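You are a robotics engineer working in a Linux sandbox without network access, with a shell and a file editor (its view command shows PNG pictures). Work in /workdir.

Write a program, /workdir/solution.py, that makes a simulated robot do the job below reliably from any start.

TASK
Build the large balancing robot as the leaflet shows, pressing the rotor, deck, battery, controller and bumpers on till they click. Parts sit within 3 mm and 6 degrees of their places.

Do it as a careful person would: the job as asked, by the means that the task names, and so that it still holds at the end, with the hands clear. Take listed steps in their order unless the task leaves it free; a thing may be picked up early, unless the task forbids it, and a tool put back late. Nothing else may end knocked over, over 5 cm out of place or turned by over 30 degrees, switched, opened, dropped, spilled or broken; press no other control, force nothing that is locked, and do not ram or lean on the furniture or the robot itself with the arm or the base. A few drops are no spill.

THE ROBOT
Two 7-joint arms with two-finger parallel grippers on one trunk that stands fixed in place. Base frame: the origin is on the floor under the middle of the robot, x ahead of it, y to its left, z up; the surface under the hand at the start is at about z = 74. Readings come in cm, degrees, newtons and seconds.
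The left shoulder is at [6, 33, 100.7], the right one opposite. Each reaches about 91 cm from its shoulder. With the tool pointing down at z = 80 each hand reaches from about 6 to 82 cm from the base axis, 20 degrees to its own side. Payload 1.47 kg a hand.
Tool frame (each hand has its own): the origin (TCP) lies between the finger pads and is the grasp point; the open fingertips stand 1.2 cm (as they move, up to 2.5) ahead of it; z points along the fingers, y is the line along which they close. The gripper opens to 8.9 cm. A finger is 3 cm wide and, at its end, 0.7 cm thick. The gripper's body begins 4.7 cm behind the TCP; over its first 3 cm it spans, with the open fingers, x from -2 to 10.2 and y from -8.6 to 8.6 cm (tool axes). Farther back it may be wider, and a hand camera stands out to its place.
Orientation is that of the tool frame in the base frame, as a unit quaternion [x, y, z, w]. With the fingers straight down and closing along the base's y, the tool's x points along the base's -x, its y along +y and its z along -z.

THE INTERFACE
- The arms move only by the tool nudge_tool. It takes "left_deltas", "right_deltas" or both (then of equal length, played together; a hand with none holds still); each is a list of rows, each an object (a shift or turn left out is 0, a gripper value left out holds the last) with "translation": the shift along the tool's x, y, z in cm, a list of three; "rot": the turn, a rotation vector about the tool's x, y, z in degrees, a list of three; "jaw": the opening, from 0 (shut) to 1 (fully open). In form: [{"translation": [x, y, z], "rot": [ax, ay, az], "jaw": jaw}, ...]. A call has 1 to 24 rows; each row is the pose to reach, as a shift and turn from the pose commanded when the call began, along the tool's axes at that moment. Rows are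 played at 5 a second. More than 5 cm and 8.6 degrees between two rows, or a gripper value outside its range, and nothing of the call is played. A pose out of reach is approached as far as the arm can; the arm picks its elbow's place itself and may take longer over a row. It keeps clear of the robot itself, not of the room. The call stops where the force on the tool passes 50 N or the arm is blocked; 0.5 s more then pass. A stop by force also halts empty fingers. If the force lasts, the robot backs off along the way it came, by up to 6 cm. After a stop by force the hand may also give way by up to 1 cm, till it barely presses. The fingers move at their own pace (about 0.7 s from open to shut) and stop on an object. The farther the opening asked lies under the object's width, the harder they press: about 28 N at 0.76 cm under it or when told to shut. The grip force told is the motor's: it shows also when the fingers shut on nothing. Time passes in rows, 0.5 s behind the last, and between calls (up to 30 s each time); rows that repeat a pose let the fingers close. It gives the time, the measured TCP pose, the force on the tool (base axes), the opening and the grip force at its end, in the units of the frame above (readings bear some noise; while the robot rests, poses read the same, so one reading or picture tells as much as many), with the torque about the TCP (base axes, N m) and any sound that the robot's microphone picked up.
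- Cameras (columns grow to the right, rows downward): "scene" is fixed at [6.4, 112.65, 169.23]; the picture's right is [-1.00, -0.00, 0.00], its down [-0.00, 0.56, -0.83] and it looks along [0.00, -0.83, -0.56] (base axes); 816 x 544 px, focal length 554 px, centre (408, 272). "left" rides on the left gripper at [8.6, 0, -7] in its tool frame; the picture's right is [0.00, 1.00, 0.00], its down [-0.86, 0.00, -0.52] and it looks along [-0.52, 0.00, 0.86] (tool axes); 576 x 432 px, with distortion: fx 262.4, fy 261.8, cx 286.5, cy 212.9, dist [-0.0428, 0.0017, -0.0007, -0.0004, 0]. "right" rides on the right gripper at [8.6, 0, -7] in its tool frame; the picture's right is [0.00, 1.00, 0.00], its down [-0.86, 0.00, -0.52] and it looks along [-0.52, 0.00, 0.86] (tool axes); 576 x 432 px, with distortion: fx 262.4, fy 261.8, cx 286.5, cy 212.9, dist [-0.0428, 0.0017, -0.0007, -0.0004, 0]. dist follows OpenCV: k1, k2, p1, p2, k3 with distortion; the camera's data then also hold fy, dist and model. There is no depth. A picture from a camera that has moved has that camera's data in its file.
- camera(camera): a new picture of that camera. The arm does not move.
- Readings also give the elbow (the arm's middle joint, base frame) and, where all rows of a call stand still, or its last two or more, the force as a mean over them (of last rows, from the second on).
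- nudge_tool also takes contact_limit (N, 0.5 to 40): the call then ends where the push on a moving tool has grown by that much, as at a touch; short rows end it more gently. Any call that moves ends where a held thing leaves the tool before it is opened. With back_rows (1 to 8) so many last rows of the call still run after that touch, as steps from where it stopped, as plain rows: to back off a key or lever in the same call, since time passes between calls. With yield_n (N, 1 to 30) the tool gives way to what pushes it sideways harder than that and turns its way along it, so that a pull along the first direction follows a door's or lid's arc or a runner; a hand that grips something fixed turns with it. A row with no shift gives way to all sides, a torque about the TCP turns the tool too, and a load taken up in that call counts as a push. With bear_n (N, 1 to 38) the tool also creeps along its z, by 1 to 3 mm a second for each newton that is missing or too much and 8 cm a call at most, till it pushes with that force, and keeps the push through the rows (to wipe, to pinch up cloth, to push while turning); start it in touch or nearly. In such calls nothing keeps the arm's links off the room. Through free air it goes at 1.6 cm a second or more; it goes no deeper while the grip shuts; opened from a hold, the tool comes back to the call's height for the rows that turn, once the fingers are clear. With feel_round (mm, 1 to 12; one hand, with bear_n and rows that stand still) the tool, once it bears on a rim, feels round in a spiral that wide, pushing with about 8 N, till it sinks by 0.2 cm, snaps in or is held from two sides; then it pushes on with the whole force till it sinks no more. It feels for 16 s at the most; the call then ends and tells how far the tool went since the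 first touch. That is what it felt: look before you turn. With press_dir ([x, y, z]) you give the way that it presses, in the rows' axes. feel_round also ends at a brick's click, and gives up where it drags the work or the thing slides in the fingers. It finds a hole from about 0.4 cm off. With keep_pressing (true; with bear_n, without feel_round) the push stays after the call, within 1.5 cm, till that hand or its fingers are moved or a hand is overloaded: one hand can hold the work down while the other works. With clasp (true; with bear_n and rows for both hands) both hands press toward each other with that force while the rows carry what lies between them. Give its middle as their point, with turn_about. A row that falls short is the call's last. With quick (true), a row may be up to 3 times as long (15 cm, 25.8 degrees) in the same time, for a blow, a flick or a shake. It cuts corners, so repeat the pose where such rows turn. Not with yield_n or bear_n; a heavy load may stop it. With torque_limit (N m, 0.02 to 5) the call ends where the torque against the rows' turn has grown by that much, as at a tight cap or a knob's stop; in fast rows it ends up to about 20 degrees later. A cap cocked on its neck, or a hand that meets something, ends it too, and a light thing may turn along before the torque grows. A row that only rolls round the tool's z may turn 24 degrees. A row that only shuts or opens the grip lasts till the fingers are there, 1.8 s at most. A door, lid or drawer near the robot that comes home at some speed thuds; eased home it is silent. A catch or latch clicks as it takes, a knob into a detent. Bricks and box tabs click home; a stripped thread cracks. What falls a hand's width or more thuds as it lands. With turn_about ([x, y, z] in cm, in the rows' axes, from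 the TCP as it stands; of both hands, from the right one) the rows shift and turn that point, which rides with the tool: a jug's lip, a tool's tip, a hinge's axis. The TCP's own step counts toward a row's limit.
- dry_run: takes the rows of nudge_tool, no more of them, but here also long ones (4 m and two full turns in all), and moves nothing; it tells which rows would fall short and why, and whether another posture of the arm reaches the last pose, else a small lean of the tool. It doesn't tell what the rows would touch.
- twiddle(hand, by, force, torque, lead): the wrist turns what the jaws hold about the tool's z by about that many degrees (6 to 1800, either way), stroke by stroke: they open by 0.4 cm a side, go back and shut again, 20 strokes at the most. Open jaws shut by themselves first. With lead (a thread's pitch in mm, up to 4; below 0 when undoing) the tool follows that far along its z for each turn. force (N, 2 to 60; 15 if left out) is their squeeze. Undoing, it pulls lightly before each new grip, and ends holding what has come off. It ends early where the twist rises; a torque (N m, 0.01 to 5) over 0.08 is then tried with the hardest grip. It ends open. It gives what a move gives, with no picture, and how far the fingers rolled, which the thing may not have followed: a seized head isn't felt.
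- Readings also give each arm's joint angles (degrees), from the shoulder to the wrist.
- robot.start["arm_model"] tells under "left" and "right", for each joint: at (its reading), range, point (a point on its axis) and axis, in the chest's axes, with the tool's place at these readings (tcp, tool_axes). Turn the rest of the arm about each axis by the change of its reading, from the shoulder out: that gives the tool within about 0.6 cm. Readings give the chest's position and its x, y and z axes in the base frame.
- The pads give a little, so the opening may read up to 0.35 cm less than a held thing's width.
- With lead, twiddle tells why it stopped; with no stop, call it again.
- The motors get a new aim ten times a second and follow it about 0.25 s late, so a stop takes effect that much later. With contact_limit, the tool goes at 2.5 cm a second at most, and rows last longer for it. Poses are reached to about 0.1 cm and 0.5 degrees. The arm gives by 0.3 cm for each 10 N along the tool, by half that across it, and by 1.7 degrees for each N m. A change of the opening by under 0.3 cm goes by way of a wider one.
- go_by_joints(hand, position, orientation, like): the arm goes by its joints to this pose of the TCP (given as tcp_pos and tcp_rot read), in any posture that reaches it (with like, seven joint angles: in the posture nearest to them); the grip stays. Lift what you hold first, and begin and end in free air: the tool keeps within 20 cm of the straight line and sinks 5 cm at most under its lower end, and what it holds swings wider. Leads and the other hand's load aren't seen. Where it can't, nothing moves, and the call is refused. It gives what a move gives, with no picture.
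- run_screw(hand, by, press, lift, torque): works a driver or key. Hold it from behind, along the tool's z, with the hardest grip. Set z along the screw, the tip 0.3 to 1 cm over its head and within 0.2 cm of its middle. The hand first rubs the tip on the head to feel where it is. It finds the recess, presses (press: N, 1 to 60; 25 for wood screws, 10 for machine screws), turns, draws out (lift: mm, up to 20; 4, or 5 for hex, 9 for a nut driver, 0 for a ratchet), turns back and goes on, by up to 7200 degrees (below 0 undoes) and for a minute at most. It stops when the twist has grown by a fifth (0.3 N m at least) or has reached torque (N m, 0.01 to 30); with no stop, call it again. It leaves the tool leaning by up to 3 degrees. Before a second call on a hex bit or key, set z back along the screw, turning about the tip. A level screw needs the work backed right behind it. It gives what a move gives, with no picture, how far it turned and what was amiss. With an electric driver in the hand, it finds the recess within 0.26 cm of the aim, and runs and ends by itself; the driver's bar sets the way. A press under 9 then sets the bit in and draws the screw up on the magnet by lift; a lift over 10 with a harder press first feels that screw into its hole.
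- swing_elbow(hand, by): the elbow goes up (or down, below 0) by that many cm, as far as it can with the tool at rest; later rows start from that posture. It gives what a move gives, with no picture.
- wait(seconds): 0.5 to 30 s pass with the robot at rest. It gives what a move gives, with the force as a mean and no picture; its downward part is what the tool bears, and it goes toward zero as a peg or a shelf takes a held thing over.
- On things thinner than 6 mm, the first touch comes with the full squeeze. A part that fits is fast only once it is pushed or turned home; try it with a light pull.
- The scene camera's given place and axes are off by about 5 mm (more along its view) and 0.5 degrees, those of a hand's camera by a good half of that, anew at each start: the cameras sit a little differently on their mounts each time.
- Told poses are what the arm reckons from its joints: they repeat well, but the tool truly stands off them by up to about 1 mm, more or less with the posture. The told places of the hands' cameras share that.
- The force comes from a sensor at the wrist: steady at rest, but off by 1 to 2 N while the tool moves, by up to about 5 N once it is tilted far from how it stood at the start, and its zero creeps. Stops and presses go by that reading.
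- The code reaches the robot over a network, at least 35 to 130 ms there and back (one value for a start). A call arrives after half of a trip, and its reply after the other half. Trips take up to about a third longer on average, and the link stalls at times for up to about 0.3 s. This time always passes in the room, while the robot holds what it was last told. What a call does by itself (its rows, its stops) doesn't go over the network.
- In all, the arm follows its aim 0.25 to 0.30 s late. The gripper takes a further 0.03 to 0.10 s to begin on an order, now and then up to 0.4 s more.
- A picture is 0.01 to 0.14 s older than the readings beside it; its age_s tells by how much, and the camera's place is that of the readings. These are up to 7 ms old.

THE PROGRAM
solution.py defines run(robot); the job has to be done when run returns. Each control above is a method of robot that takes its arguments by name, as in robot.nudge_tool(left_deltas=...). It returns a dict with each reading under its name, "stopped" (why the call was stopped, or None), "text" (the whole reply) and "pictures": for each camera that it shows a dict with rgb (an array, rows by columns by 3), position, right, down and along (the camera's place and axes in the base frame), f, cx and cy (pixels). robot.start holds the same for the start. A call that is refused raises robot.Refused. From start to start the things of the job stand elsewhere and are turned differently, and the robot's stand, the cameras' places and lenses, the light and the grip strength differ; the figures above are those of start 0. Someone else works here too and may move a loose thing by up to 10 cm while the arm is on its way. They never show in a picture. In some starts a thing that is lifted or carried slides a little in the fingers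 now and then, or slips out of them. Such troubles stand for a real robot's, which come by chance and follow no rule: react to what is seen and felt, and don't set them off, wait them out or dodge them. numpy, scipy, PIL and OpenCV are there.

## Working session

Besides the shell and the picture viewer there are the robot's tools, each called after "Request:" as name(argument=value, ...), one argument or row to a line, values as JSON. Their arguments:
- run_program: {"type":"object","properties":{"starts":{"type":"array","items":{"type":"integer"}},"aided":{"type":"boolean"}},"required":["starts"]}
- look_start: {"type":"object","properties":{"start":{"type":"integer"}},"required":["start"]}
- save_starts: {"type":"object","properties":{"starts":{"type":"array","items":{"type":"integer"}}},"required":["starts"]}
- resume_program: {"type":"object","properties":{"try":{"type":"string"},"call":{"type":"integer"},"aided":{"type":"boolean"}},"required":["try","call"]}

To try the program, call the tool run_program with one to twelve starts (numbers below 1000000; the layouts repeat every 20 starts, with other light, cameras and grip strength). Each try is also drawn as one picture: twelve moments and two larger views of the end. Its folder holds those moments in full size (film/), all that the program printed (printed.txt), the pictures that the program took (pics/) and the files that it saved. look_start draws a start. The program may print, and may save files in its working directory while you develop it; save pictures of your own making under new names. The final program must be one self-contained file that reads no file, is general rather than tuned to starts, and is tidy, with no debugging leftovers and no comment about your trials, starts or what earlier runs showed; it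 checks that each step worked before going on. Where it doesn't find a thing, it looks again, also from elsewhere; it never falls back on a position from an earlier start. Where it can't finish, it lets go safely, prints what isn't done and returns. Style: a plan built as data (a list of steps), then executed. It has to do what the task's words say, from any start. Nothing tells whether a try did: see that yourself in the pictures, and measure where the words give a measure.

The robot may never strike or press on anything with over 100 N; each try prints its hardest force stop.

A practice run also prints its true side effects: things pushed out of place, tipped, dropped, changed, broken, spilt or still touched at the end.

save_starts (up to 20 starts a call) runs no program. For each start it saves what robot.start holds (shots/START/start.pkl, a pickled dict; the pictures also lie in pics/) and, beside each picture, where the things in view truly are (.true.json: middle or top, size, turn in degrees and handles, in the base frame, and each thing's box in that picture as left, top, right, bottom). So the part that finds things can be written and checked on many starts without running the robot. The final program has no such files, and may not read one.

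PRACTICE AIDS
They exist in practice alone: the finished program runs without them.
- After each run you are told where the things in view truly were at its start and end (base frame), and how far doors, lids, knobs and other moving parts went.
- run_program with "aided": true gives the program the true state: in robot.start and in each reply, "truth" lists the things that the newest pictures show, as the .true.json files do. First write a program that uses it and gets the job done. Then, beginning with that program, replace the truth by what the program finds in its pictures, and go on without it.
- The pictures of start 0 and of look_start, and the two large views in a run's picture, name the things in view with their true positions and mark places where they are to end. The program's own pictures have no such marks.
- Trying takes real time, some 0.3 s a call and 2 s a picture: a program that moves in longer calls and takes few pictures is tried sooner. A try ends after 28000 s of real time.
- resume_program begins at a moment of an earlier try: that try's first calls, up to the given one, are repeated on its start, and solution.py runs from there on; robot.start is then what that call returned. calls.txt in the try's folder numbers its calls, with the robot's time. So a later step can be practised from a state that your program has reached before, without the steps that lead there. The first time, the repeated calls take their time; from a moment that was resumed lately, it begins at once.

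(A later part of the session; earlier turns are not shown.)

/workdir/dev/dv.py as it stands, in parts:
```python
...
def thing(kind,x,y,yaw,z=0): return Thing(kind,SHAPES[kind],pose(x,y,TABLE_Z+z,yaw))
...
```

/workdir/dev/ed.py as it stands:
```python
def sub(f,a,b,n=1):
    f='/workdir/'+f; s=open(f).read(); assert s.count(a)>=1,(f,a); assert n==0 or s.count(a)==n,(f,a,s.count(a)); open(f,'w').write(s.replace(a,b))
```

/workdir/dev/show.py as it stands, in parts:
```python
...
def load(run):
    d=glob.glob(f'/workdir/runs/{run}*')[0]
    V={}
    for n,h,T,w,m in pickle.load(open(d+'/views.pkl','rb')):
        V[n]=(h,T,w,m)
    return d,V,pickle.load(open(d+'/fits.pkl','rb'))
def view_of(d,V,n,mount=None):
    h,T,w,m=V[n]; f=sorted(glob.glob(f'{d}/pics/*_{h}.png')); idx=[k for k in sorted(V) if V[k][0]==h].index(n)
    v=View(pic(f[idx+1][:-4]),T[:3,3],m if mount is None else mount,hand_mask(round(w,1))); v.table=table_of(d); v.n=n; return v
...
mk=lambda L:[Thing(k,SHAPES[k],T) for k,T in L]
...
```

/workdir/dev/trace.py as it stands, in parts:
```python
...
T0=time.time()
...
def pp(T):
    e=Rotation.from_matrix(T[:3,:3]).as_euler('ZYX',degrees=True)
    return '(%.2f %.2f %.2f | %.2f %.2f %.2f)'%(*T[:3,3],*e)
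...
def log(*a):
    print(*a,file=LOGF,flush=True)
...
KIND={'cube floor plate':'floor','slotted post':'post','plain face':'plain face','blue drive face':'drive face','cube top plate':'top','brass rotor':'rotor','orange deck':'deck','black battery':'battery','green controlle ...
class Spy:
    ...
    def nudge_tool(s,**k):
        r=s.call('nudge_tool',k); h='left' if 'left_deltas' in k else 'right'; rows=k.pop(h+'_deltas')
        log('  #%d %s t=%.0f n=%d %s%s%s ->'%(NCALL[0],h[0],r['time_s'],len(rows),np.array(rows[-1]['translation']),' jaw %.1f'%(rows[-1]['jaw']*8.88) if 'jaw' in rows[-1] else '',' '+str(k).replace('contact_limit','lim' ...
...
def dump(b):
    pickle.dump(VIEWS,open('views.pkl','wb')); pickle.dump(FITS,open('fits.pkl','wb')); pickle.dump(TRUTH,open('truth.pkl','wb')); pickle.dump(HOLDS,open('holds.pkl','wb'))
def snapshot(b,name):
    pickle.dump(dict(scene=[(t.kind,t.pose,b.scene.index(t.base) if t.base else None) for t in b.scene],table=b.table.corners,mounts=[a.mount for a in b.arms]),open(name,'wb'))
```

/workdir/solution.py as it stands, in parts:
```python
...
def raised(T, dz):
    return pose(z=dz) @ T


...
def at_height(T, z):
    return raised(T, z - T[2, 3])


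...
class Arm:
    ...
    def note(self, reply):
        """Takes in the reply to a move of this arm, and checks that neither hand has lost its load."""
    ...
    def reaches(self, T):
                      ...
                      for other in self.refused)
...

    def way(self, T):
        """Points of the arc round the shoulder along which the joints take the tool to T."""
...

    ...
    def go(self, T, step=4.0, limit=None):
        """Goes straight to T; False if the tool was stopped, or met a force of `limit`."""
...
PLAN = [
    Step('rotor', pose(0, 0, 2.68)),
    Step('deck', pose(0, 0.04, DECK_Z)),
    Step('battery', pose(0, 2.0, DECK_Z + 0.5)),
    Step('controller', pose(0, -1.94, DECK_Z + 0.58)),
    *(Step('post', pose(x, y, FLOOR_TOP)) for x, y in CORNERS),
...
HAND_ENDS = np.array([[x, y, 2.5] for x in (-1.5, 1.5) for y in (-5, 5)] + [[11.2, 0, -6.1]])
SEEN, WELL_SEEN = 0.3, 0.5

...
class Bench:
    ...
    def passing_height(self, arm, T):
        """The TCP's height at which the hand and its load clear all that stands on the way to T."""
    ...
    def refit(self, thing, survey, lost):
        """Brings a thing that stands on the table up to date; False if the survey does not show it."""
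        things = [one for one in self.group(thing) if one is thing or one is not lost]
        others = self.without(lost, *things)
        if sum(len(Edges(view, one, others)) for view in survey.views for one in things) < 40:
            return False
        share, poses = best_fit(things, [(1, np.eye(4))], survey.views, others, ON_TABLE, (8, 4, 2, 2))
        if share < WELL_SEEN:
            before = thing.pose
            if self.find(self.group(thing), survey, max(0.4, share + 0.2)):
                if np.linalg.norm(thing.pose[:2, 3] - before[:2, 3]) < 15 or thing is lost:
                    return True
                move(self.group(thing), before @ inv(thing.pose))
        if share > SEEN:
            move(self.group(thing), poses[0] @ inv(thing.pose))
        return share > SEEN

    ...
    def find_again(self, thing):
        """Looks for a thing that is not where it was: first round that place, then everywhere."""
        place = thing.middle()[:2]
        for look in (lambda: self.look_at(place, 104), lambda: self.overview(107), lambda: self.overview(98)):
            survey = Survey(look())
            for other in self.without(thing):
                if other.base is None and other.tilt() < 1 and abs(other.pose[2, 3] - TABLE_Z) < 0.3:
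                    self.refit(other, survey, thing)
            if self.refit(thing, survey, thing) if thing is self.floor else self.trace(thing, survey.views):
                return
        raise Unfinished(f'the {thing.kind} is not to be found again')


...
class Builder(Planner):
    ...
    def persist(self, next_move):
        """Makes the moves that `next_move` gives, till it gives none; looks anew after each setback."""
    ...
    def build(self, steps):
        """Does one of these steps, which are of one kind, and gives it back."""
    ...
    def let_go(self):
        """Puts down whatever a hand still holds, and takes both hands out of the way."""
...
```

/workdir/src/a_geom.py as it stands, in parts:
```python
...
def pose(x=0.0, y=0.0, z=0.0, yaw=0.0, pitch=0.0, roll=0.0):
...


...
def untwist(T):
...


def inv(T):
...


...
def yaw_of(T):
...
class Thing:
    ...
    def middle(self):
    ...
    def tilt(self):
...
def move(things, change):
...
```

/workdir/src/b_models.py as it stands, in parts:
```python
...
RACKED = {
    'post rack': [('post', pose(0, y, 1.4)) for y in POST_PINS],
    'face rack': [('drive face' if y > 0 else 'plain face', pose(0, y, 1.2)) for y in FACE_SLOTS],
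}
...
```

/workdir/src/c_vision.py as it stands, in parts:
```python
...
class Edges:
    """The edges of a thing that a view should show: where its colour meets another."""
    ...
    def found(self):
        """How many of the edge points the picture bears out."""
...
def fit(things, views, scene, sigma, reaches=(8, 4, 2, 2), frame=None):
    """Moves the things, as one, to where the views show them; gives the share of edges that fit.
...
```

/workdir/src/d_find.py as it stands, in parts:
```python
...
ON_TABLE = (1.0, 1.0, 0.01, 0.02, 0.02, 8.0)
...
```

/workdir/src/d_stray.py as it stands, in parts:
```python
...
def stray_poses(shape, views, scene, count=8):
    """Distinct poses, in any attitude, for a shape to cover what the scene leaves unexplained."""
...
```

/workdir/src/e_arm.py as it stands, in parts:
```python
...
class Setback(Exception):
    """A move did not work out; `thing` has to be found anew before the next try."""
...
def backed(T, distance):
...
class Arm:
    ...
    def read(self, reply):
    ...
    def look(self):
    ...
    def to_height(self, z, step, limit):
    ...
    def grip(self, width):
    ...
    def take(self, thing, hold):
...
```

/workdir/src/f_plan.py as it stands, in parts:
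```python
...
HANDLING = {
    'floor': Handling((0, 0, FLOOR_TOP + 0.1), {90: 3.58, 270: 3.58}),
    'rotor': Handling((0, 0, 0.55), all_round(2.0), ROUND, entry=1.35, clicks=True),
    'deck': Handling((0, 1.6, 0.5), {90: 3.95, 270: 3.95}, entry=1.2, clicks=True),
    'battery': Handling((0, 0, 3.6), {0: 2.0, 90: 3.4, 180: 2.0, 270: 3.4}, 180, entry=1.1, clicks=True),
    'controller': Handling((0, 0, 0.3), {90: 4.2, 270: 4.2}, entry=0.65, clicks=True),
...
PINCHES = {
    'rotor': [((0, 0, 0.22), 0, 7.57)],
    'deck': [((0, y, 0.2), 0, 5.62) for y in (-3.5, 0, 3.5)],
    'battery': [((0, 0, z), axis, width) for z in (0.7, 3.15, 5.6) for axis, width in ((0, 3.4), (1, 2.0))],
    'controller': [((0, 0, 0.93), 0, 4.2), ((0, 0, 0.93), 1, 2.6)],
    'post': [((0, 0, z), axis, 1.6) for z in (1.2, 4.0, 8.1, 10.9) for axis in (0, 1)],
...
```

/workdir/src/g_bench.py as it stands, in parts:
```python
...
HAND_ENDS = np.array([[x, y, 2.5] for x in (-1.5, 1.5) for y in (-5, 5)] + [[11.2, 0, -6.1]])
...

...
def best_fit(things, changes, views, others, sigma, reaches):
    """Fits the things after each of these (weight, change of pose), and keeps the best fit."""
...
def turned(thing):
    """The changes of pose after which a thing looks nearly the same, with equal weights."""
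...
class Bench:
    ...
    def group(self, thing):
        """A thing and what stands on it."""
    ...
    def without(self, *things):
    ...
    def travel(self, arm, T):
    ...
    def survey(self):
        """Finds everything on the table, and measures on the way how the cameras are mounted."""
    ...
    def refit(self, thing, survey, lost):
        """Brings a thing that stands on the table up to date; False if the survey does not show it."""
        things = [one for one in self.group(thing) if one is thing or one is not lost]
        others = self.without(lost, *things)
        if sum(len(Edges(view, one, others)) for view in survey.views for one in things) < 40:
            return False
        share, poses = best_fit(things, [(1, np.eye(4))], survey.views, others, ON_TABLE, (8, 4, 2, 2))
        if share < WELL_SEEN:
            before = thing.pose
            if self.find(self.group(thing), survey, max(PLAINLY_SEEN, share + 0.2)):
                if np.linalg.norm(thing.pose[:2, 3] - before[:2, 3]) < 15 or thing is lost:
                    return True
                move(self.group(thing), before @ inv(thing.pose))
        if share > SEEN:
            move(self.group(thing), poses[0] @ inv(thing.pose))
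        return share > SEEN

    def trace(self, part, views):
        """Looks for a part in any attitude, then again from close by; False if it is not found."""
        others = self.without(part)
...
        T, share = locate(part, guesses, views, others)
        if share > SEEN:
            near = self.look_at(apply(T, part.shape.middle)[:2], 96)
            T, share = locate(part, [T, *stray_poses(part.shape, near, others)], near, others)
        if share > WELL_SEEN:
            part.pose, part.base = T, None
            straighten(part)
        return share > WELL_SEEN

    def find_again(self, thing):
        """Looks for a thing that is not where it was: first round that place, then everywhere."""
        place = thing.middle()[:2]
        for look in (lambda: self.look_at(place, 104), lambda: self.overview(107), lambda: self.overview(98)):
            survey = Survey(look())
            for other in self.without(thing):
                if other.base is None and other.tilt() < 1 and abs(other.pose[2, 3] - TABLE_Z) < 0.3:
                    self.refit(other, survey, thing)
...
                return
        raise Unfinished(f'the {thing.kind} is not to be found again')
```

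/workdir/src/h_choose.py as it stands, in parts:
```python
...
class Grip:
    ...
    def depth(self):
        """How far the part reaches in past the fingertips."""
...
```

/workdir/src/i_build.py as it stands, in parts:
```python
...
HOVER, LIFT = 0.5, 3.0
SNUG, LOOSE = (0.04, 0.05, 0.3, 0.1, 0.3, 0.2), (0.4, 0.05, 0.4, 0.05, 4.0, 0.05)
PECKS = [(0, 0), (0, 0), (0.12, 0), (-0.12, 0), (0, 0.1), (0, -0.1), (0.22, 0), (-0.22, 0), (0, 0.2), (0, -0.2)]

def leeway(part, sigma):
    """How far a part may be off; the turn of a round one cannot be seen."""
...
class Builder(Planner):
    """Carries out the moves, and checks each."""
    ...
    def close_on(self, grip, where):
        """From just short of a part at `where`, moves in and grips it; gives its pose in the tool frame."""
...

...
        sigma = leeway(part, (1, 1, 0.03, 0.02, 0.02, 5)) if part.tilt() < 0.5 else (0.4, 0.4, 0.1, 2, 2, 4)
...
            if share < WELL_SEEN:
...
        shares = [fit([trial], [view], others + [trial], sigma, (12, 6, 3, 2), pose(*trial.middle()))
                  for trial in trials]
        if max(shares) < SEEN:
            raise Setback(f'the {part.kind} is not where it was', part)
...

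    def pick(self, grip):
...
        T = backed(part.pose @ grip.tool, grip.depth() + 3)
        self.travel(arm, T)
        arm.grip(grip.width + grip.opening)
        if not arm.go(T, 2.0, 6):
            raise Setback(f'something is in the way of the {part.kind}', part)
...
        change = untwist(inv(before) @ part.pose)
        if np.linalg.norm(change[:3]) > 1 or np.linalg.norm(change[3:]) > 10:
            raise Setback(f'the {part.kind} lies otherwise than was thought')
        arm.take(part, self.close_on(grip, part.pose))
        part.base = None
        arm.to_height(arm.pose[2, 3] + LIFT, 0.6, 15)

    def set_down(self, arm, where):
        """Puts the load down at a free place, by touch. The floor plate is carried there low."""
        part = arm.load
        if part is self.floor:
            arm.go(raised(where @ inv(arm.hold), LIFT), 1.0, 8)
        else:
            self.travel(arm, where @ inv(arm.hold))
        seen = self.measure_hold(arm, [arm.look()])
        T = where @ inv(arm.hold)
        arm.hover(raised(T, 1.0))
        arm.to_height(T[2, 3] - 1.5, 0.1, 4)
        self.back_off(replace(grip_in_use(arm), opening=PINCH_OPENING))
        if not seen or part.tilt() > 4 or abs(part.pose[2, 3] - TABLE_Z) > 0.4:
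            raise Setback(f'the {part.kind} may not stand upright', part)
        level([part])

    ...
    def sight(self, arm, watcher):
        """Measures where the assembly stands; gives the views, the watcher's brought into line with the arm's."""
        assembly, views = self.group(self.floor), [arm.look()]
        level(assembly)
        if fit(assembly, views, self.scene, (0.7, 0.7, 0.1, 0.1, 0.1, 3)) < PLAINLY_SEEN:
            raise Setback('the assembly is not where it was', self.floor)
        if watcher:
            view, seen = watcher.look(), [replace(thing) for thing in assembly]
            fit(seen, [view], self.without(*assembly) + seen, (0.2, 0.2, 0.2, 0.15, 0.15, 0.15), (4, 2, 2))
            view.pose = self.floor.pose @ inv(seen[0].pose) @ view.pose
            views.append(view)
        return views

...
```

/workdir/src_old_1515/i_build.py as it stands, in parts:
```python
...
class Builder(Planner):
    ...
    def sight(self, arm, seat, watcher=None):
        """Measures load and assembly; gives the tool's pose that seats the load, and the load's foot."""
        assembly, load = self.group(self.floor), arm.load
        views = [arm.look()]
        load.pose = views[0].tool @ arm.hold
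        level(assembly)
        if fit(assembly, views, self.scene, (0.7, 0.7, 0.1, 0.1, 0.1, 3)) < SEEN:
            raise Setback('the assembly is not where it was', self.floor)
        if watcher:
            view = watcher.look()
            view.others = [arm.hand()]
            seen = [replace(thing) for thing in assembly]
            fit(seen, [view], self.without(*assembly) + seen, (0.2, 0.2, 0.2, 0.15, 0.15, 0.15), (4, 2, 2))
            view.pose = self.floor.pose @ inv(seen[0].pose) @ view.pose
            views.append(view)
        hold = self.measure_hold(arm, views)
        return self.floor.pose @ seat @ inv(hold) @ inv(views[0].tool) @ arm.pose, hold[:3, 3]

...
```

View /workdir/v/m.png

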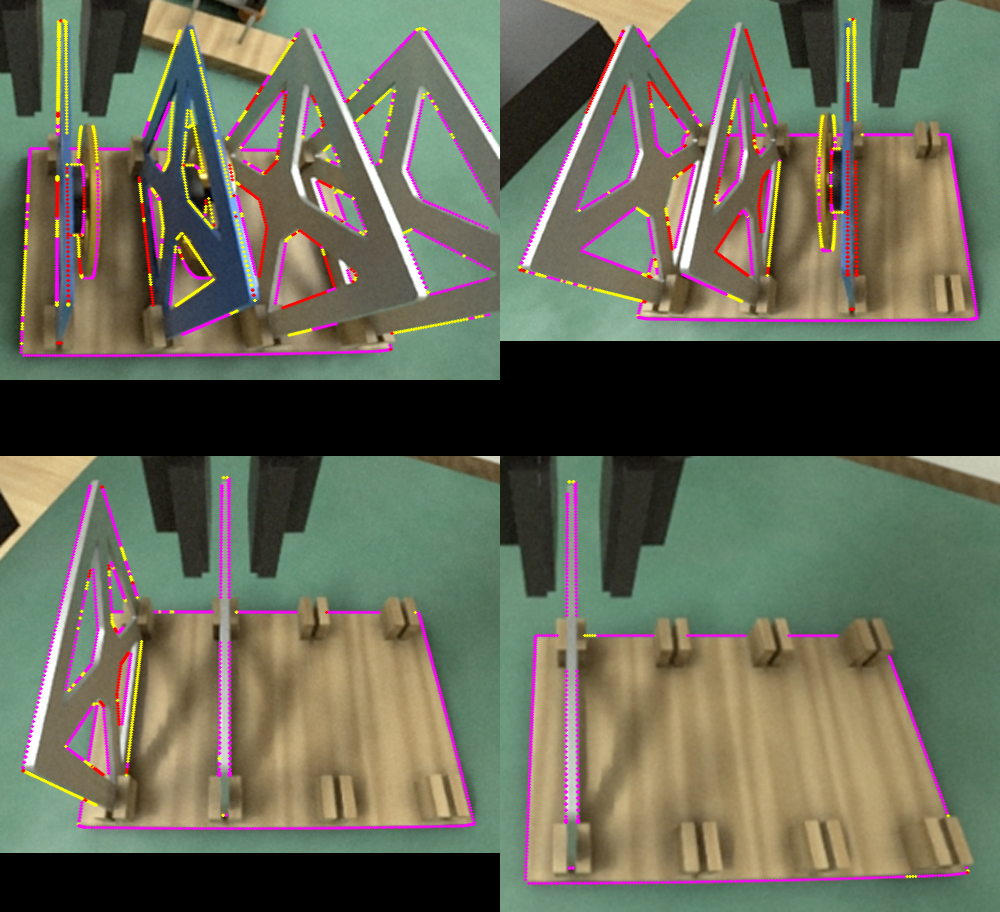

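```bash
cd /workdir; cd dev; python - <<'E'
from ed import sub
f='src/i_build.py'
s=open('/workdir/'+f).read()
a=s.index('    def pick('); b=s.index('    def set_down(')
s=s[:a]+'''    def measure_part(self, part, view):
        """Measures from close by a part that is about to be picked up, and first the rack that it is in."""
        sigma = leeway(part, (1, 1, 0.03, 0.02, 0.02, 5)) if part.tilt() < 0.5 else (0.4, 0.4, 0.1, 2, 2, 4)
        if rack := part.base:
            share, (T,) = best_fit([rack], turned(rack), [view], self.without(rack), ON_TABLE, (8, 4, 2, 2))
            if share < WELL_SEEN:
                raise Setback(f'the {rack.kind} is not where it was', rack)
            move(self.group(rack), T @ inv(rack.pose))
            sigma = IN_RACK
        trials, others = [replace(part, pose=change @ part.pose) for _, change in turned(part)], self.without(part)
        shares = [fit([trial], [view], others + [trial], sigma, (12, 6, 3, 2), pose(*trial.middle()))
                  for trial in trials]
        if max(shares) < SEEN:
            raise Setback(f'the {part.kind} is not where it was', part)
        part.pose = part.origin = trials[int(np.argmax(shares))].pose

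    def pick(self, grip):
        arm, part, before = grip.arm, grip.part, grip.part.pose
        T = backed(part.pose @ grip.tool, grip.depth() + 3)
        self.travel(arm, T)
        arm.grip(grip.width + grip.opening)
        if not arm.go(T, 2.0, 6):
            raise Setback(f'something is in the way of the {part.kind}', part)
        self.measure_part(part, arm.look())
        change = untwist(inv(before) @ part.pose)
        if np.linalg.norm(change[:3]) > 1 or np.linalg.norm(change[3:]) > 10:
            raise Setback(f'the {part.kind} lies otherwise than was thought')
        arm.take(part, self.close_on(grip, part.pose))
        part.base = None
        arm.to_height(arm.pose[2, 3] + LIFT, 0.6, 15)

'''+s[b:]
open('/workdir/'+f,'w').write(s)
sub(f,"(0.7, 0.7, 0.1, 0.1, 0.1, 3)) < SEEN:","(0.7, 0.7, 0.1, 0.1, 0.1, 3)) < PLAINLY_SEEN:")
sub('src/g_bench.py',"SEEN, WELL_SEEN = 0.3, 0.5","SEEN, PLAINLY_SEEN, WELL_SEEN = 0.3, 0.42, 0.5")
sub('src/g_bench.py',"max(0.4, share + 0.2)","max(PLAINLY_SEEN, share + 0.2)")
sub('src/g_bench.py',"if self.refit(thing, survey, thing) if thing is self.floor else self.trace(thing, survey.views):","if self.trace(thing, survey.views) if thing.kind in PINCHES else self.refit(thing, survey, thing):")
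sub('src/g_bench.py',"        guesses = [part.pose, part.origin, *stray_poses(part.shape, views, others)]\n","        guesses = [T for T in (part.pose, part.origin) if T is not None] + stray_poses(part.shape, views, others)\n")
E
grep -n "IN_RACK\|^SNUG" ../src/*.py
```

```text
../src/i_build.py:7:SNUG, LOOSE = (0.04, 0.05, 0.3, 0.1, 0.3, 0.2), (0.4, 0.05, 0.4, 0.05, 4.0, 0.05)
../src/i_build.py:80:            sigma = IN_RACK
```

```bash
cd /workdir/dev; python - <<'E'
from ed import sub
f='src/i_build.py'
sub(f,"            sigma = IN_RACK\n","            sigma = IN_SLOT if HANDLING[part.kind].edge_on else sigma\n")
sub(f,"PECKS = [","IN_SLOT = (0.005, 0.2, 0.03, 1.0, 0.02, 0.5)\nPECKS = [")
sub(f,'''        shares = [fit([trial], [view], others + [trial], sigma, (12, 6, 3, 2), pose(*trial.middle()))
                  for trial in trials]
''','''        frame = pose(*part.middle(), yaw_of(part.pose))
        shares = [fit([trial], [view], others + [trial], sigma, (12, 6, 3, 2), frame) for trial in trials]
''')
E
cat > t20.py <<'E'
from show import *
np.set_printoptions(precision=2)
for run in sys.argv[1:]:
    d,V,F=load(run); seen=set()
    for ns,th,sc,s in F:
        if len(ns)!=1 or th[0][0] not in('post','drive face','plain face') or len(th)!=1 or th[0][1][2,3]>75.5 or ns[0] in seen or abs(V[ns[0]][2]-8.88)<0.2 or np.hypot(*(V[ns[0]][1]-th[0][1])[:2,3])>2 or V[ns[0]][1][2,3]>94: continue
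        seen.add(ns[0]); v=view_of(d,V,ns[0]); out=[]
        S=mk(sc); part=mk(th)[0]; P=part.pose.copy(); rack=[t for t in S if t.kind==part.kind[-4:]+' rack'][0]
        if np.linalg.norm((rack.pose-P)[:2,3])>10: continue
        loc=inv(rack.pose)@P; part.pose=rack.pose@min([T for k,T in RACKED[rack.kind]],key=lambda T:np.linalg.norm((T-loc)[:3,3]))
        for t in [part]+S:
            if t.kind[-4:]==part.kind[-4:] and np.linalg.norm((rack.pose-t.pose)[:2,3])<9.5: t.base=rack
        b=Builder.__new__(Builder); b.scene=S+[part]; b.measure_part(part,v)
        print(ns[0],part.kind,untwist(inv(P)@part.pose),'rack %.2f part %.2f'%tuple(Edges(v,t,b.scene).found()/len(Edges(v,t,b.scene)) for t in (rack,part)))
E
python t20.py 017_start3 017_start0 017_start13; python mock.py 3
```

```text
194 post [ 0.    0.    0.    0.   -0.    0.01] rack 0.94 part 0.86
217 post [-0.    0.    0.    0.   -0.   -0.06] rack 0.93 part 0.86
238 post [ 0.  0.  0. -0. -0.  0.] rack 0.97 part 0.92
262 post [ 0.   -0.   -0.01 -0.    0.   -0.02] rack 0.62 part 0.83
285 drive face [-0.12 -0.16 -0.01 -0.76  0.    0.07] rack 0.90 part 0.64
329 drive face [-0.    0.25 -0.    1.14 -0.   -0.04] rack 0.83 part 0.64
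355 plain face [-0.31  0.03 -0.02  0.16 -0.   -0.09] rack 0.87 part 0.95
383 plain face [-0.23  0.04 -0.03  0.21 -0.   -0.14] rack 0.87 part 0.96
129 post [0.   0.   0.   0.   0.   0.01] rack 0.81 part 0.89
152 post [0. 0. 0. 0. 0. 0.] rack 0.84 part 0.91
177 post [ 0.    0.    0.01 -0.   -0.    0.  ] rack 0.87 part 0.94
199 post [ 0.   -0.   -0.01 -0.    0.    0.  ] rack 0.82 part 0.85
220 drive face [-0.05  0.2  -0.01  0.93  0.   -0.06] rack 0.93 part 0.61
264 drive face [ 0.38  0.02 -0.01  0.06 -0.    0.03] rack 0.94 part 0.69
292 plain face [-0.21  0.02 -0.02  0.09 -0.    0.01] rack 0.95 part 0.96
319 plain face [-0.17  0.01 -0.01  0.04 -0.    0.01] rack 0.95 part 0.96
138 post [-0.    0.    0.    0.    0.   -0.01] rack 0.84 part 0.88
159 post [0. 0. 0. 0. 0. 0.] rack 0.87 part 0.94
181 post [-0.   -0.   -0.01 -0.   -0.    0.  ] rack 0.84 part 0.91
204 post [-0.    0.   -0.01  0.   -0.    0.  ] rack 0.90 part 0.92
227 drive face [-0.02 -0.22 -0.   -1.06  0.    0.21] rack 0.89 part 0.73
271 drive face [-0.05  0.04 -0.    0.24  0.   -0.13] rack 0.86 part 0.58
297 plain face [-0.29 -0.   -0.01 -0.02 -0.   -0.02] rack 0.85 part 0.87
325 plain face [-0.27  0.   -0.02  0.03 -0.   -0.01] rack 0.80 part 0.93
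3 calls 333
```

```bash
cd /workdir; python - <<'E'
import pickle,numpy as np
print({s:[round(v,1) for v in pickle.load(open(f'shots/{s}/start.pkl','rb'))['right_tcp_pos']] for s in range(20)})
E
grep -n "left the fingers\|thud\|w 0.0\|w -0" runs/015_start0/trace.txt | head -5; grep -n -B6 -m1 "thud" runs/015_start0/trace.txt | cut -c1-170; grep -n -B8 -m1 "SLID" runs/017_start0/trace.txt | cut -c1-170
```

```text
{0: [43.6, -15.4, 100.5], 1: [45.5, -8.7, 100.8], 2: [43.9, -14.6, 99.6], 3: [40.9, -21.7, 108.5], 4: [45.0, -10.9, 100.9], 5: [44.3, -13.6, 102.7], 6: [46.2, -2.0, 107.6], 7: [44.9, -11.4, 101.7], 8: [43.6, -15.5, 102.2], 9: [43.4, -16.0, 99.2], 10: [38.4, -7.5, 109.1], 11: [41.7, -20.0, 104.5], 12: [43.1, -16.9, 105.8], 13: [44.3, -23.8, 99.4], 14: [44.1, -14.0, 106.3], 15: [49.0, -10.7, 102.5], 16: [38.4, -7.7, 107.4], 17: [42.4, -18.7, 104.2], 18: [46.0, -4.8, 102.0], 19: [46.3, 0.6, 99.0]}
60:  #42 r t=113 n=3 [0. 0. 0.] jaw 0.0 -> [35.2, -7.99, 77.02] F [-0.2, 0.3, 0.0] w 1.92
92:  #63 r t=154 n=3 [0. 0. 0.] jaw 0.0 -> [32.14, -21.87, 77.02] F [0.2, 0.3, -0.4] w 3.97
124:  #85 r t=193 n=3 [0. 0. 0.] jaw 0.0 -> [52.47, -41.82, 80.08] F [0.3, 0.1, 0.5] w 2.0
157:  #107 r t=234 n=3 [0. 0. 0.] jaw 0.0 -> [34.65, -30.52, 76.67] F [0.4, 0.1, -0.5] w 4.21
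191:  #131 l t=280 n=3 [0. 0. 0.] jaw 0.0 -> [56.88, 18.26, 87.26] F [-0.1, 0.0, 0.3] w 1.59
255-  #176 l look
256-     fit post x1 v1 share 0.93 (42.98 18.27 75.37 | -90.18 0.10 -0.06) moved [ 0.05 -0.09 -0.01 -0.09  0.08  0.07]
257-  #177 l t=354 n=3 [-0.08  0.05  1.  ] -> [42.97, 18.27, 91.9] F [0.1, -0.1, 0.5] w 3.24
258-  #178 l t=356 n=6 [0.03 0.01 4.73] {'lim': 5} -> [43.01, 18.26, 87.23] F [0.2, -0.2, 0.3] w 3.24
259-  #179 l t=358 n=3 [0. 0. 0.] jaw 0.0 -> [43.01, 18.27, 87.24] F [0.0, 0.2, 0.5] w 1.59
260-  #180 l t=360 n=7 [ 0.01  0.02 -3.  ] {'lim': 15} -> [42.95, 18.28, 90.21] F [0.1, -0.1, -0.1] w 1.59
261:  #181 l t=361 n=5 [  0.05   0.07 -12.16] -> [43.03, 18.21, 102.39] F [0.1, 0.0, 0.3] w 0.0 heard: thud
119-  #88 r t=209 joints -> [55.2, 5.32, 99.63] [ 37  32   2  69   0  80 -44] Fz -1.2 w 2.0
120-  #89 r look
121-     fit floor x3 v1 share 0.90 (53.26 5.77 73.94 | -97.01 0.06 0.01) moved [-0.05  0.12 -0.06  0.01  0.06  0.12]
122-     hold True 0.0s shares [0.97 0.97]  vs gripped [0.02 0.03 0.01 0.01 0.08 0.3 ] foot [0.03 0.03 0.01]
123-  #90 r t=210 n=1 [ 0.19 -0.01  0.  ] {'lim': 6} -> [55.2, 5.55, 99.59] F [0.3, 0.0, -1.1] w 2.0
124-  #91 r t=217 n=14 [ 0.04  0.01 12.62] {'lim': 6} -> [55.08, 5.66, 87.02] F [0.2, -0.1, -0.8] w 2.0
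125-  #92 r look
126-     fit floor x3 v1 share 0.79 (53.22 5.68 73.92 | -97.01 0.10 0.19) moved [ 0.09 -0.03 -0.08  0.19  0.1  -0.  ]
127:     hold True 0.3s shares [0.62 0.71] SLID vs gripped [ 0.02  0.04 -0.08 -0.24  3.36  0.17] foot [ 0.38  0.07 -0.09]
```

```bash
cd /workdir; cat > dev/inject.py <<'E'

# ================= dev fault injection
LAYOUTS={0:[43.6,-15.4,100.5],1:[45.5,-8.7,100.8],2:[43.9,-14.6,99.6],3:[40.9,-21.7,108.5],4:[45.0,-10.9,100.9],5:[44.3,-13.6,102.7],6:[46.2,-2.0,107.6],7:[44.9,-11.4,101.7],8:[43.6,-15.5,102.2],9:[43.4,-16.0,99.2],10:[38.4,-7.5,109.1],11:[41.7,-20.0,104.5],12:[43.1,-16.9,105.8],13:[44.3,-23.8,99.4],14:[44.1,-14.0,106.3],15:[49.0,-10.7,102.5],16:[38.4,-7.7,107.4],17:[42.4,-18.7,104.2],18:[46.0,-4.8,102.0],19:[46.3,0.6,99.0]}
ARMED=[None]
def drop(b,arm):
    log('** DROP',arm.load.kind,'from',pp(arm.load.pose))
    k={arm.name+'_deltas':[{'translation':[0,0,0],'jaw':min(1,(arm.width+0.7)/8.88)}]*4}; arm.robot.nudge_tool(**k)
    k={arm.name+'_deltas':[{'translation':[0,0,0],'jaw':0}]*3}; arm.note(arm.robot.nudge_tool(**k),arm.aim)
_carry=Builder.carry
def carry(self,arm,T):
    if arm.load and ARMED[0]:
        (mode,val),ARMED[0]=ARMED[0],None
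        if mode=='lift': arm.go(raised(arm.pose,val))
        else:
            M=T.copy(); M[:2,3]=arm.way(T)[int(29*val)]
            if not arm.reaches(at_height(M,self.passing_height(arm,M))): M[:3,:3]=arm.pose[:3,:3]
            _carry(self,arm,M)
        drop(self,arm)
    _carry(self,arm,T)
Builder.carry=carry
def true_of(kind,point):
    L=[x for n,LL in TRUTH[-8:] for x in LL if KIND.get(x['name'])==kind]
    if L:
        x=min(L,key=lambda x:np.linalg.norm(x['centre']-point)); return 'TRUE %s tilt %s yaw %s off %.2f'%(x['centre'],x['tilt'],x['yaw'],np.linalg.norm(x['centre']-point))
_fa=Builder.find_again
def find_again(self,thing):
    try: _fa(self,thing)
    finally: log('  REFOUND',thing.kind,pp(thing.pose),thing.middle(),'tilt %.0f'%thing.tilt(),true_of(thing.kind,thing.middle()),'real %.0f'%(time.time()-T0)); dump(self); snapshot(self,'found_%04d.pkl'%NCALL[0])
Builder.find_again=find_again
def _run(robot):
    import traceback
    s=min(LAYOUTS,key=lambda s:np.linalg.norm(np.subtract(LAYOUTS[s],robot.start['right_tcp_pos']))); log('layout',s)
    b=Builder(robot); steps=list(PLAN); b.survey(); b.persist(b.make_room)
    for kind,fault in SCEN[s]:
        ARMED[0]=fault; log('==== STEP',kind,fault)
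        try: steps.remove(b.build([q for q in steps if q.kind==kind])); print(kind,fault,'done')
        except Exception as e:
            print(kind,fault,'FAILED',repr(e)); log(traceback.format_exc())
            ARMED[0]=None; b.let_go()
            for t in b.scene:
                if t.kind==kind and t.origin is not None and t.base is None: t.kind='lost '+kind
    b.let_go()
E
cat > mkinj.sh <<'E'
#!/bin/bash
cd /workdir; (cat src/[a-z]_*.py dev/trace.py dev/x4.py dev/inject.py; echo "L,C='lift','carry'"; echo "SCEN=$1") > solution.py; python -c "import ast;ast.parse(open('solution.py').read())"
E
chmod +x mkinj.sh
./mkinj.sh "{0:[('post',(L,5)),('post',(C,0.4)),('post',(L,1))], 2:[('rotor',(C,0.3)),('deck',(C,0.4)),('battery',(C,0.3)),('controller',(C,0.4))], 6:[('post',None)]*4+[('drive face',(C,0.3)),('plain face',(L,6))]}"
```

```text
(no output)
```

Request:
run_program(
  starts=[0,2,6],
  aided=true,
)

```text
start 0: the program ran to its end; ended at 531 s after 213 calls; force stops 0; side effects: none; picture: runs/019_start0/film.png
truly, at the start (base frame, cm): cube floor plate middle [53.2, 5.8, 81.5], turned -97.0 degrees; slotted post middle [43.0, 18.3, 81.4], turned -90.0 degrees; slotted post middle [47.6, 18.3, 81.4], turned -90.0 degrees; slotted post middle [52.2, 18.3, 81.4], turned -90.0 degrees; slotted post middle [56.8, 18.3, 81.4], turned -90.0 degrees; plain face middle [39.2, 33.2, 81.2], turned -65.0 degrees; plain face middle [44.2, 35.6, 81.2], turned -65.0 degrees; blue drive face middle [48.6, 37.6, 81.2], turned -65.0 degrees; blue drive face middle [53.7, 39.9, 81.2], turned -65.0 degrees; cube top plate middle [51.8, -17.3, 74.9], turned -178.0 degrees; brass rotor middle [35.2, -8.0, 74.7], turned 114.0 degrees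; orange deck middle [30.6, -22.0, 74.8], turned -85.0 degrees; black battery middle [52.5, -41.7, 77.2], turned -174.0 degrees; green controller middle [34.7, -30.5, 75.0], turned -156.0 degrees; round bumper middle [42.4, -29.0, 74.7], turned 125.0 degrees; round bumper middle [67.6, -30.2, 74.7], turned 163.0 degrees
truly, at the end (base frame, cm): cube floor plate middle [44.8, 6.2, 81.5], turned -95.0 degrees; slotted post middle [43.0, 18.3, 81.4], turned -90.0 degrees; slotted post middle [50.5, 18.7, 76.3], turned 173.0 degrees; slotted post middle [50.7, -0.9, 81.6], turned -95.0 degrees; slotted post middle [37.8, 0.3, 81.6], turned 174.0 degrees; plain face middle [39.2, 33.2, 81.2], turned -65.0 degrees; plain face middle [44.2, 35.6, 81.2], turned -65.0 degrees; blue drive face middle [48.6, 37.6, 81.2], turned -65.0 degrees; blue drive face middle [53.7, 39.9, 81.2], turned -65.0 degrees; cube top plate middle [51.8, -17.3, 74.9], turned -178.0 degrees; brass rotor middle [35.2, -8.0, 74.7], turned 114.0 degrees; orange deck middle [30.6, -22.0, 74.8], turned -85.0 degrees; black battery middle [52.5, -41.7, 77.2], turned -174.0 degrees; green controller middle [34.7, -30.5, 75.0], turned -156.0 degrees; round bumper middle [42.4, -29.0, 74.7], turned 125.0 degrees; round bumper middle [39.5, -16.7, 74.7], turned -67.0 degrees
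Setback: the post left the fingers.
Setback: the assembly is not where it was.
post ('lift', 5) done
Setback: the post left the fingers.
Setback: the fingers missed the post.
post ('carry', 0.4) FAILED Unfinished('no hand can bring a post to its seat')
post ('lift', 1) done

start 2: the program ran to its end; ended at 1423 s after 588 calls; force stops 1, the hardest at 50 N; side effects: none; picture: runs/019_start2/film.png
truly, at the start (base frame, cm): cube floor plate middle [34.5, 5.2, 81.5], turned 132.0 degrees; slotted post middle [36.9, 22.2, 81.4], turned -93.0 degrees; slotted post middle [41.4, 21.9, 81.4], turned -93.0 degrees; slotted post middle [46.0, 21.7, 81.4], turned -93.0 degrees; slotted post middle [50.6, 21.4, 81.4], turned -93.0 degrees; plain face middle [39.2, 33.8, 81.2], turned -79.0 degrees; plain face middle [44.7, 34.8, 81.2], turned -79.0 degrees; blue drive face middle [49.5, 35.7, 81.2], turned -79.0 degrees; blue drive face middle [55.0, 36.8, 81.2], turned -79.0 degrees; cube top plate middle [48.3, -18.7, 74.9], turned -85.0 degrees; brass rotor middle [29.7, -11.4, 74.7], turned 2.0 degrees; orange deck middle [53.1, 9.1, 74.8], turned 110.0 degrees; black battery middle [68.1, -34.4, 77.2], turned 154.0 degrees; green controller middle [37.4, -30.7, 75.0], turned -80.0 degrees; round bumper middle [49.4, -33.2, 74.7], turned -6.0 degrees; round bumper middle [42.8, -38.9, 74.7], turned -53.0 degrees
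truly, at the end (base frame, cm): cube floor plate middle [34.3, 5.0, 81.5], turned 132.0 degrees; slotted post middle [36.9, 22.2, 81.4], turned -93.0 degrees; slotted post middle [41.4, 21.9, 81.4], turned -93.0 degrees; slotted post middle [46.0, 21.7, 81.4], turned -91.0 degrees; slotted post middle [50.6, 21.4, 81.4], turned -93.0 degrees; plain face middle [39.2, 33.8, 81.2], turned -79.0 degrees; plain face middle [44.7, 34.8, 81.2], turned -79.0 degrees; blue drive face middle [49.5, 35.7, 81.2], turned -79.0 degrees; blue drive face middle [55.0, 36.8, 81.2], turned -79.0 degrees; cube top plate middle [48.3, -18.7, 74.9], turned -85.0 degrees; brass rotor middle [34.3, 4.9, 77.4], turned -15.0 degrees; orange deck middle [45.6, 17.5, 75.8], turned -79.0 degrees; black battery middle [53.0, 2.2, 77.2], turned 132.0 degrees; green controller middle [34.3, -33.8, 75.0], turned 133.0 degrees; round bumper middle [49.4, -33.2, 74.7], turned -6.0 degrees; round bumper middle [44.0, -40.0, 74.7], turned -69.0 degrees
Setback: the rotor left the fingers.
rotor ('carry', 0.3) done
Setback: the deck left the fingers.
deck ('carry', 0.4) FAILED Unfinished('no hand can bring a deck to its seat')
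Setback: the battery left the fingers.
Setback: the battery has turned in the fingers.
Setback: the left arm did not get where it was sent.
Setback: the left arm did not get where it was sent.
battery ('carry', 0.3) FAILED Unfinished('the battery does not go into its seat')
Setback: the controller left the fingers.
controller ('carry', 0.4) FAILED Unfinished('the controller does not go into its seat')

start 6: the program ran to its end; ended at 560 s after 254 calls; force stops 0; side effects: none; picture: runs/019_start6/film.png
truly, at the start (base frame, cm): cube floor plate middle [46.5, 13.9, 81.5], turned 93.0 degrees; slotted post middle [28.1, 26.7, 81.4], turned -82.0 degrees; slotted post middle [32.7, 27.3, 81.4], turned -82.0 degrees; slotted post middle [37.3, 28.0, 81.4], turned -82.0 degrees; slotted post middle [41.8, 28.6, 81.4], turned -82.0 degrees; plain face middle [30.8, 41.8, 81.2], turned -97.0 degrees; plain face middle [36.3, 41.1, 81.2], turned -97.0 degrees; blue drive face middle [41.1, 40.5, 81.2], turned -97.0 degrees; blue drive face middle [46.7, 39.9, 81.2], turned -97.0 degrees; cube top plate middle [47.0, -16.0, 74.9], turned 71.0 degrees; brass rotor middle [30.0, -11.5, 74.7], turned 143.0 degrees; orange deck middle [39.4, -35.5, 74.8], turned -75.0 degrees; black battery middle [34.3, 14.2, 77.2], turned 8.0 degrees; green controller middle [62.1, -20.7, 75.0], turned -89.0 degrees; round bumper middle [60.5, -26.7, 74.7], turned 4.0 degrees; round bumper middle [32.3, 5.7, 74.7], turned 29.0 degrees
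truly, at the end (base frame, cm): cube floor plate middle [46.6, 13.8, 81.5], turned 92.0 degrees; slotted post middle [52.8, 20.6, 81.6], turned -93.0 degrees; slotted post middle [39.9, 20.1, 81.6], turned -172.0 degrees; slotted post middle [53.4, 7.6, 81.6], turned -178.0 degrees; slotted post middle [40.4, 7.1, 81.6], turned 180.0 degrees; plain face middle [47.0, 7.3, 81.6], turned -178.0 degrees; plain face middle [36.3, 41.1, 81.2], turned -97.0 degrees; blue drive face middle [41.1, 40.5, 81.2], turned -97.0 degrees; blue drive face middle [40.9, 13.6, 81.6], turned 92.0 degrees; cube top plate middle [47.0, -16.0, 74.9], turned 71.0 degrees; brass rotor middle [30.0, -11.5, 74.7], turned 143.0 degrees; orange deck middle [39.4, -35.5, 74.8], turned -75.0 degrees; black battery middle [34.3, 14.2, 77.2], turned 8.0 degrees; green controller middle [62.1, -20.7, 75.0], turned -89.0 degrees; round bumper middle [60.5, -26.7, 74.7], turned 4.0 degrees; round bumper middle [32.3, 5.7, 74.7], turned 29.0 degrees
post None done
post None done
post None done
post None done
Setback: the drive face left the fingers.
drive face ('carry', 0.3) done
Setback: the plain face left the fingers.
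plain face ('lift', 6) done
```

```bash
cd /workdir && ls && wc -l src/*.py
```

```text
dev
mkdev.sh
mkinj.sh
pics
runs
shots
solution.py
src
src_old_1515
start0
v
  234 src/a_geom.py
  126 src/b_models.py
  216 src/c_vision.py
  121 src/d_find.py
  123 src/d_stray.py
  202 src/e_arm.py
   81 src/f_plan.py
  203 src/g_bench.py
  238 src/h_choose.py
  294 src/i_build.py
   14 src/z_main.py
 1852 total
```

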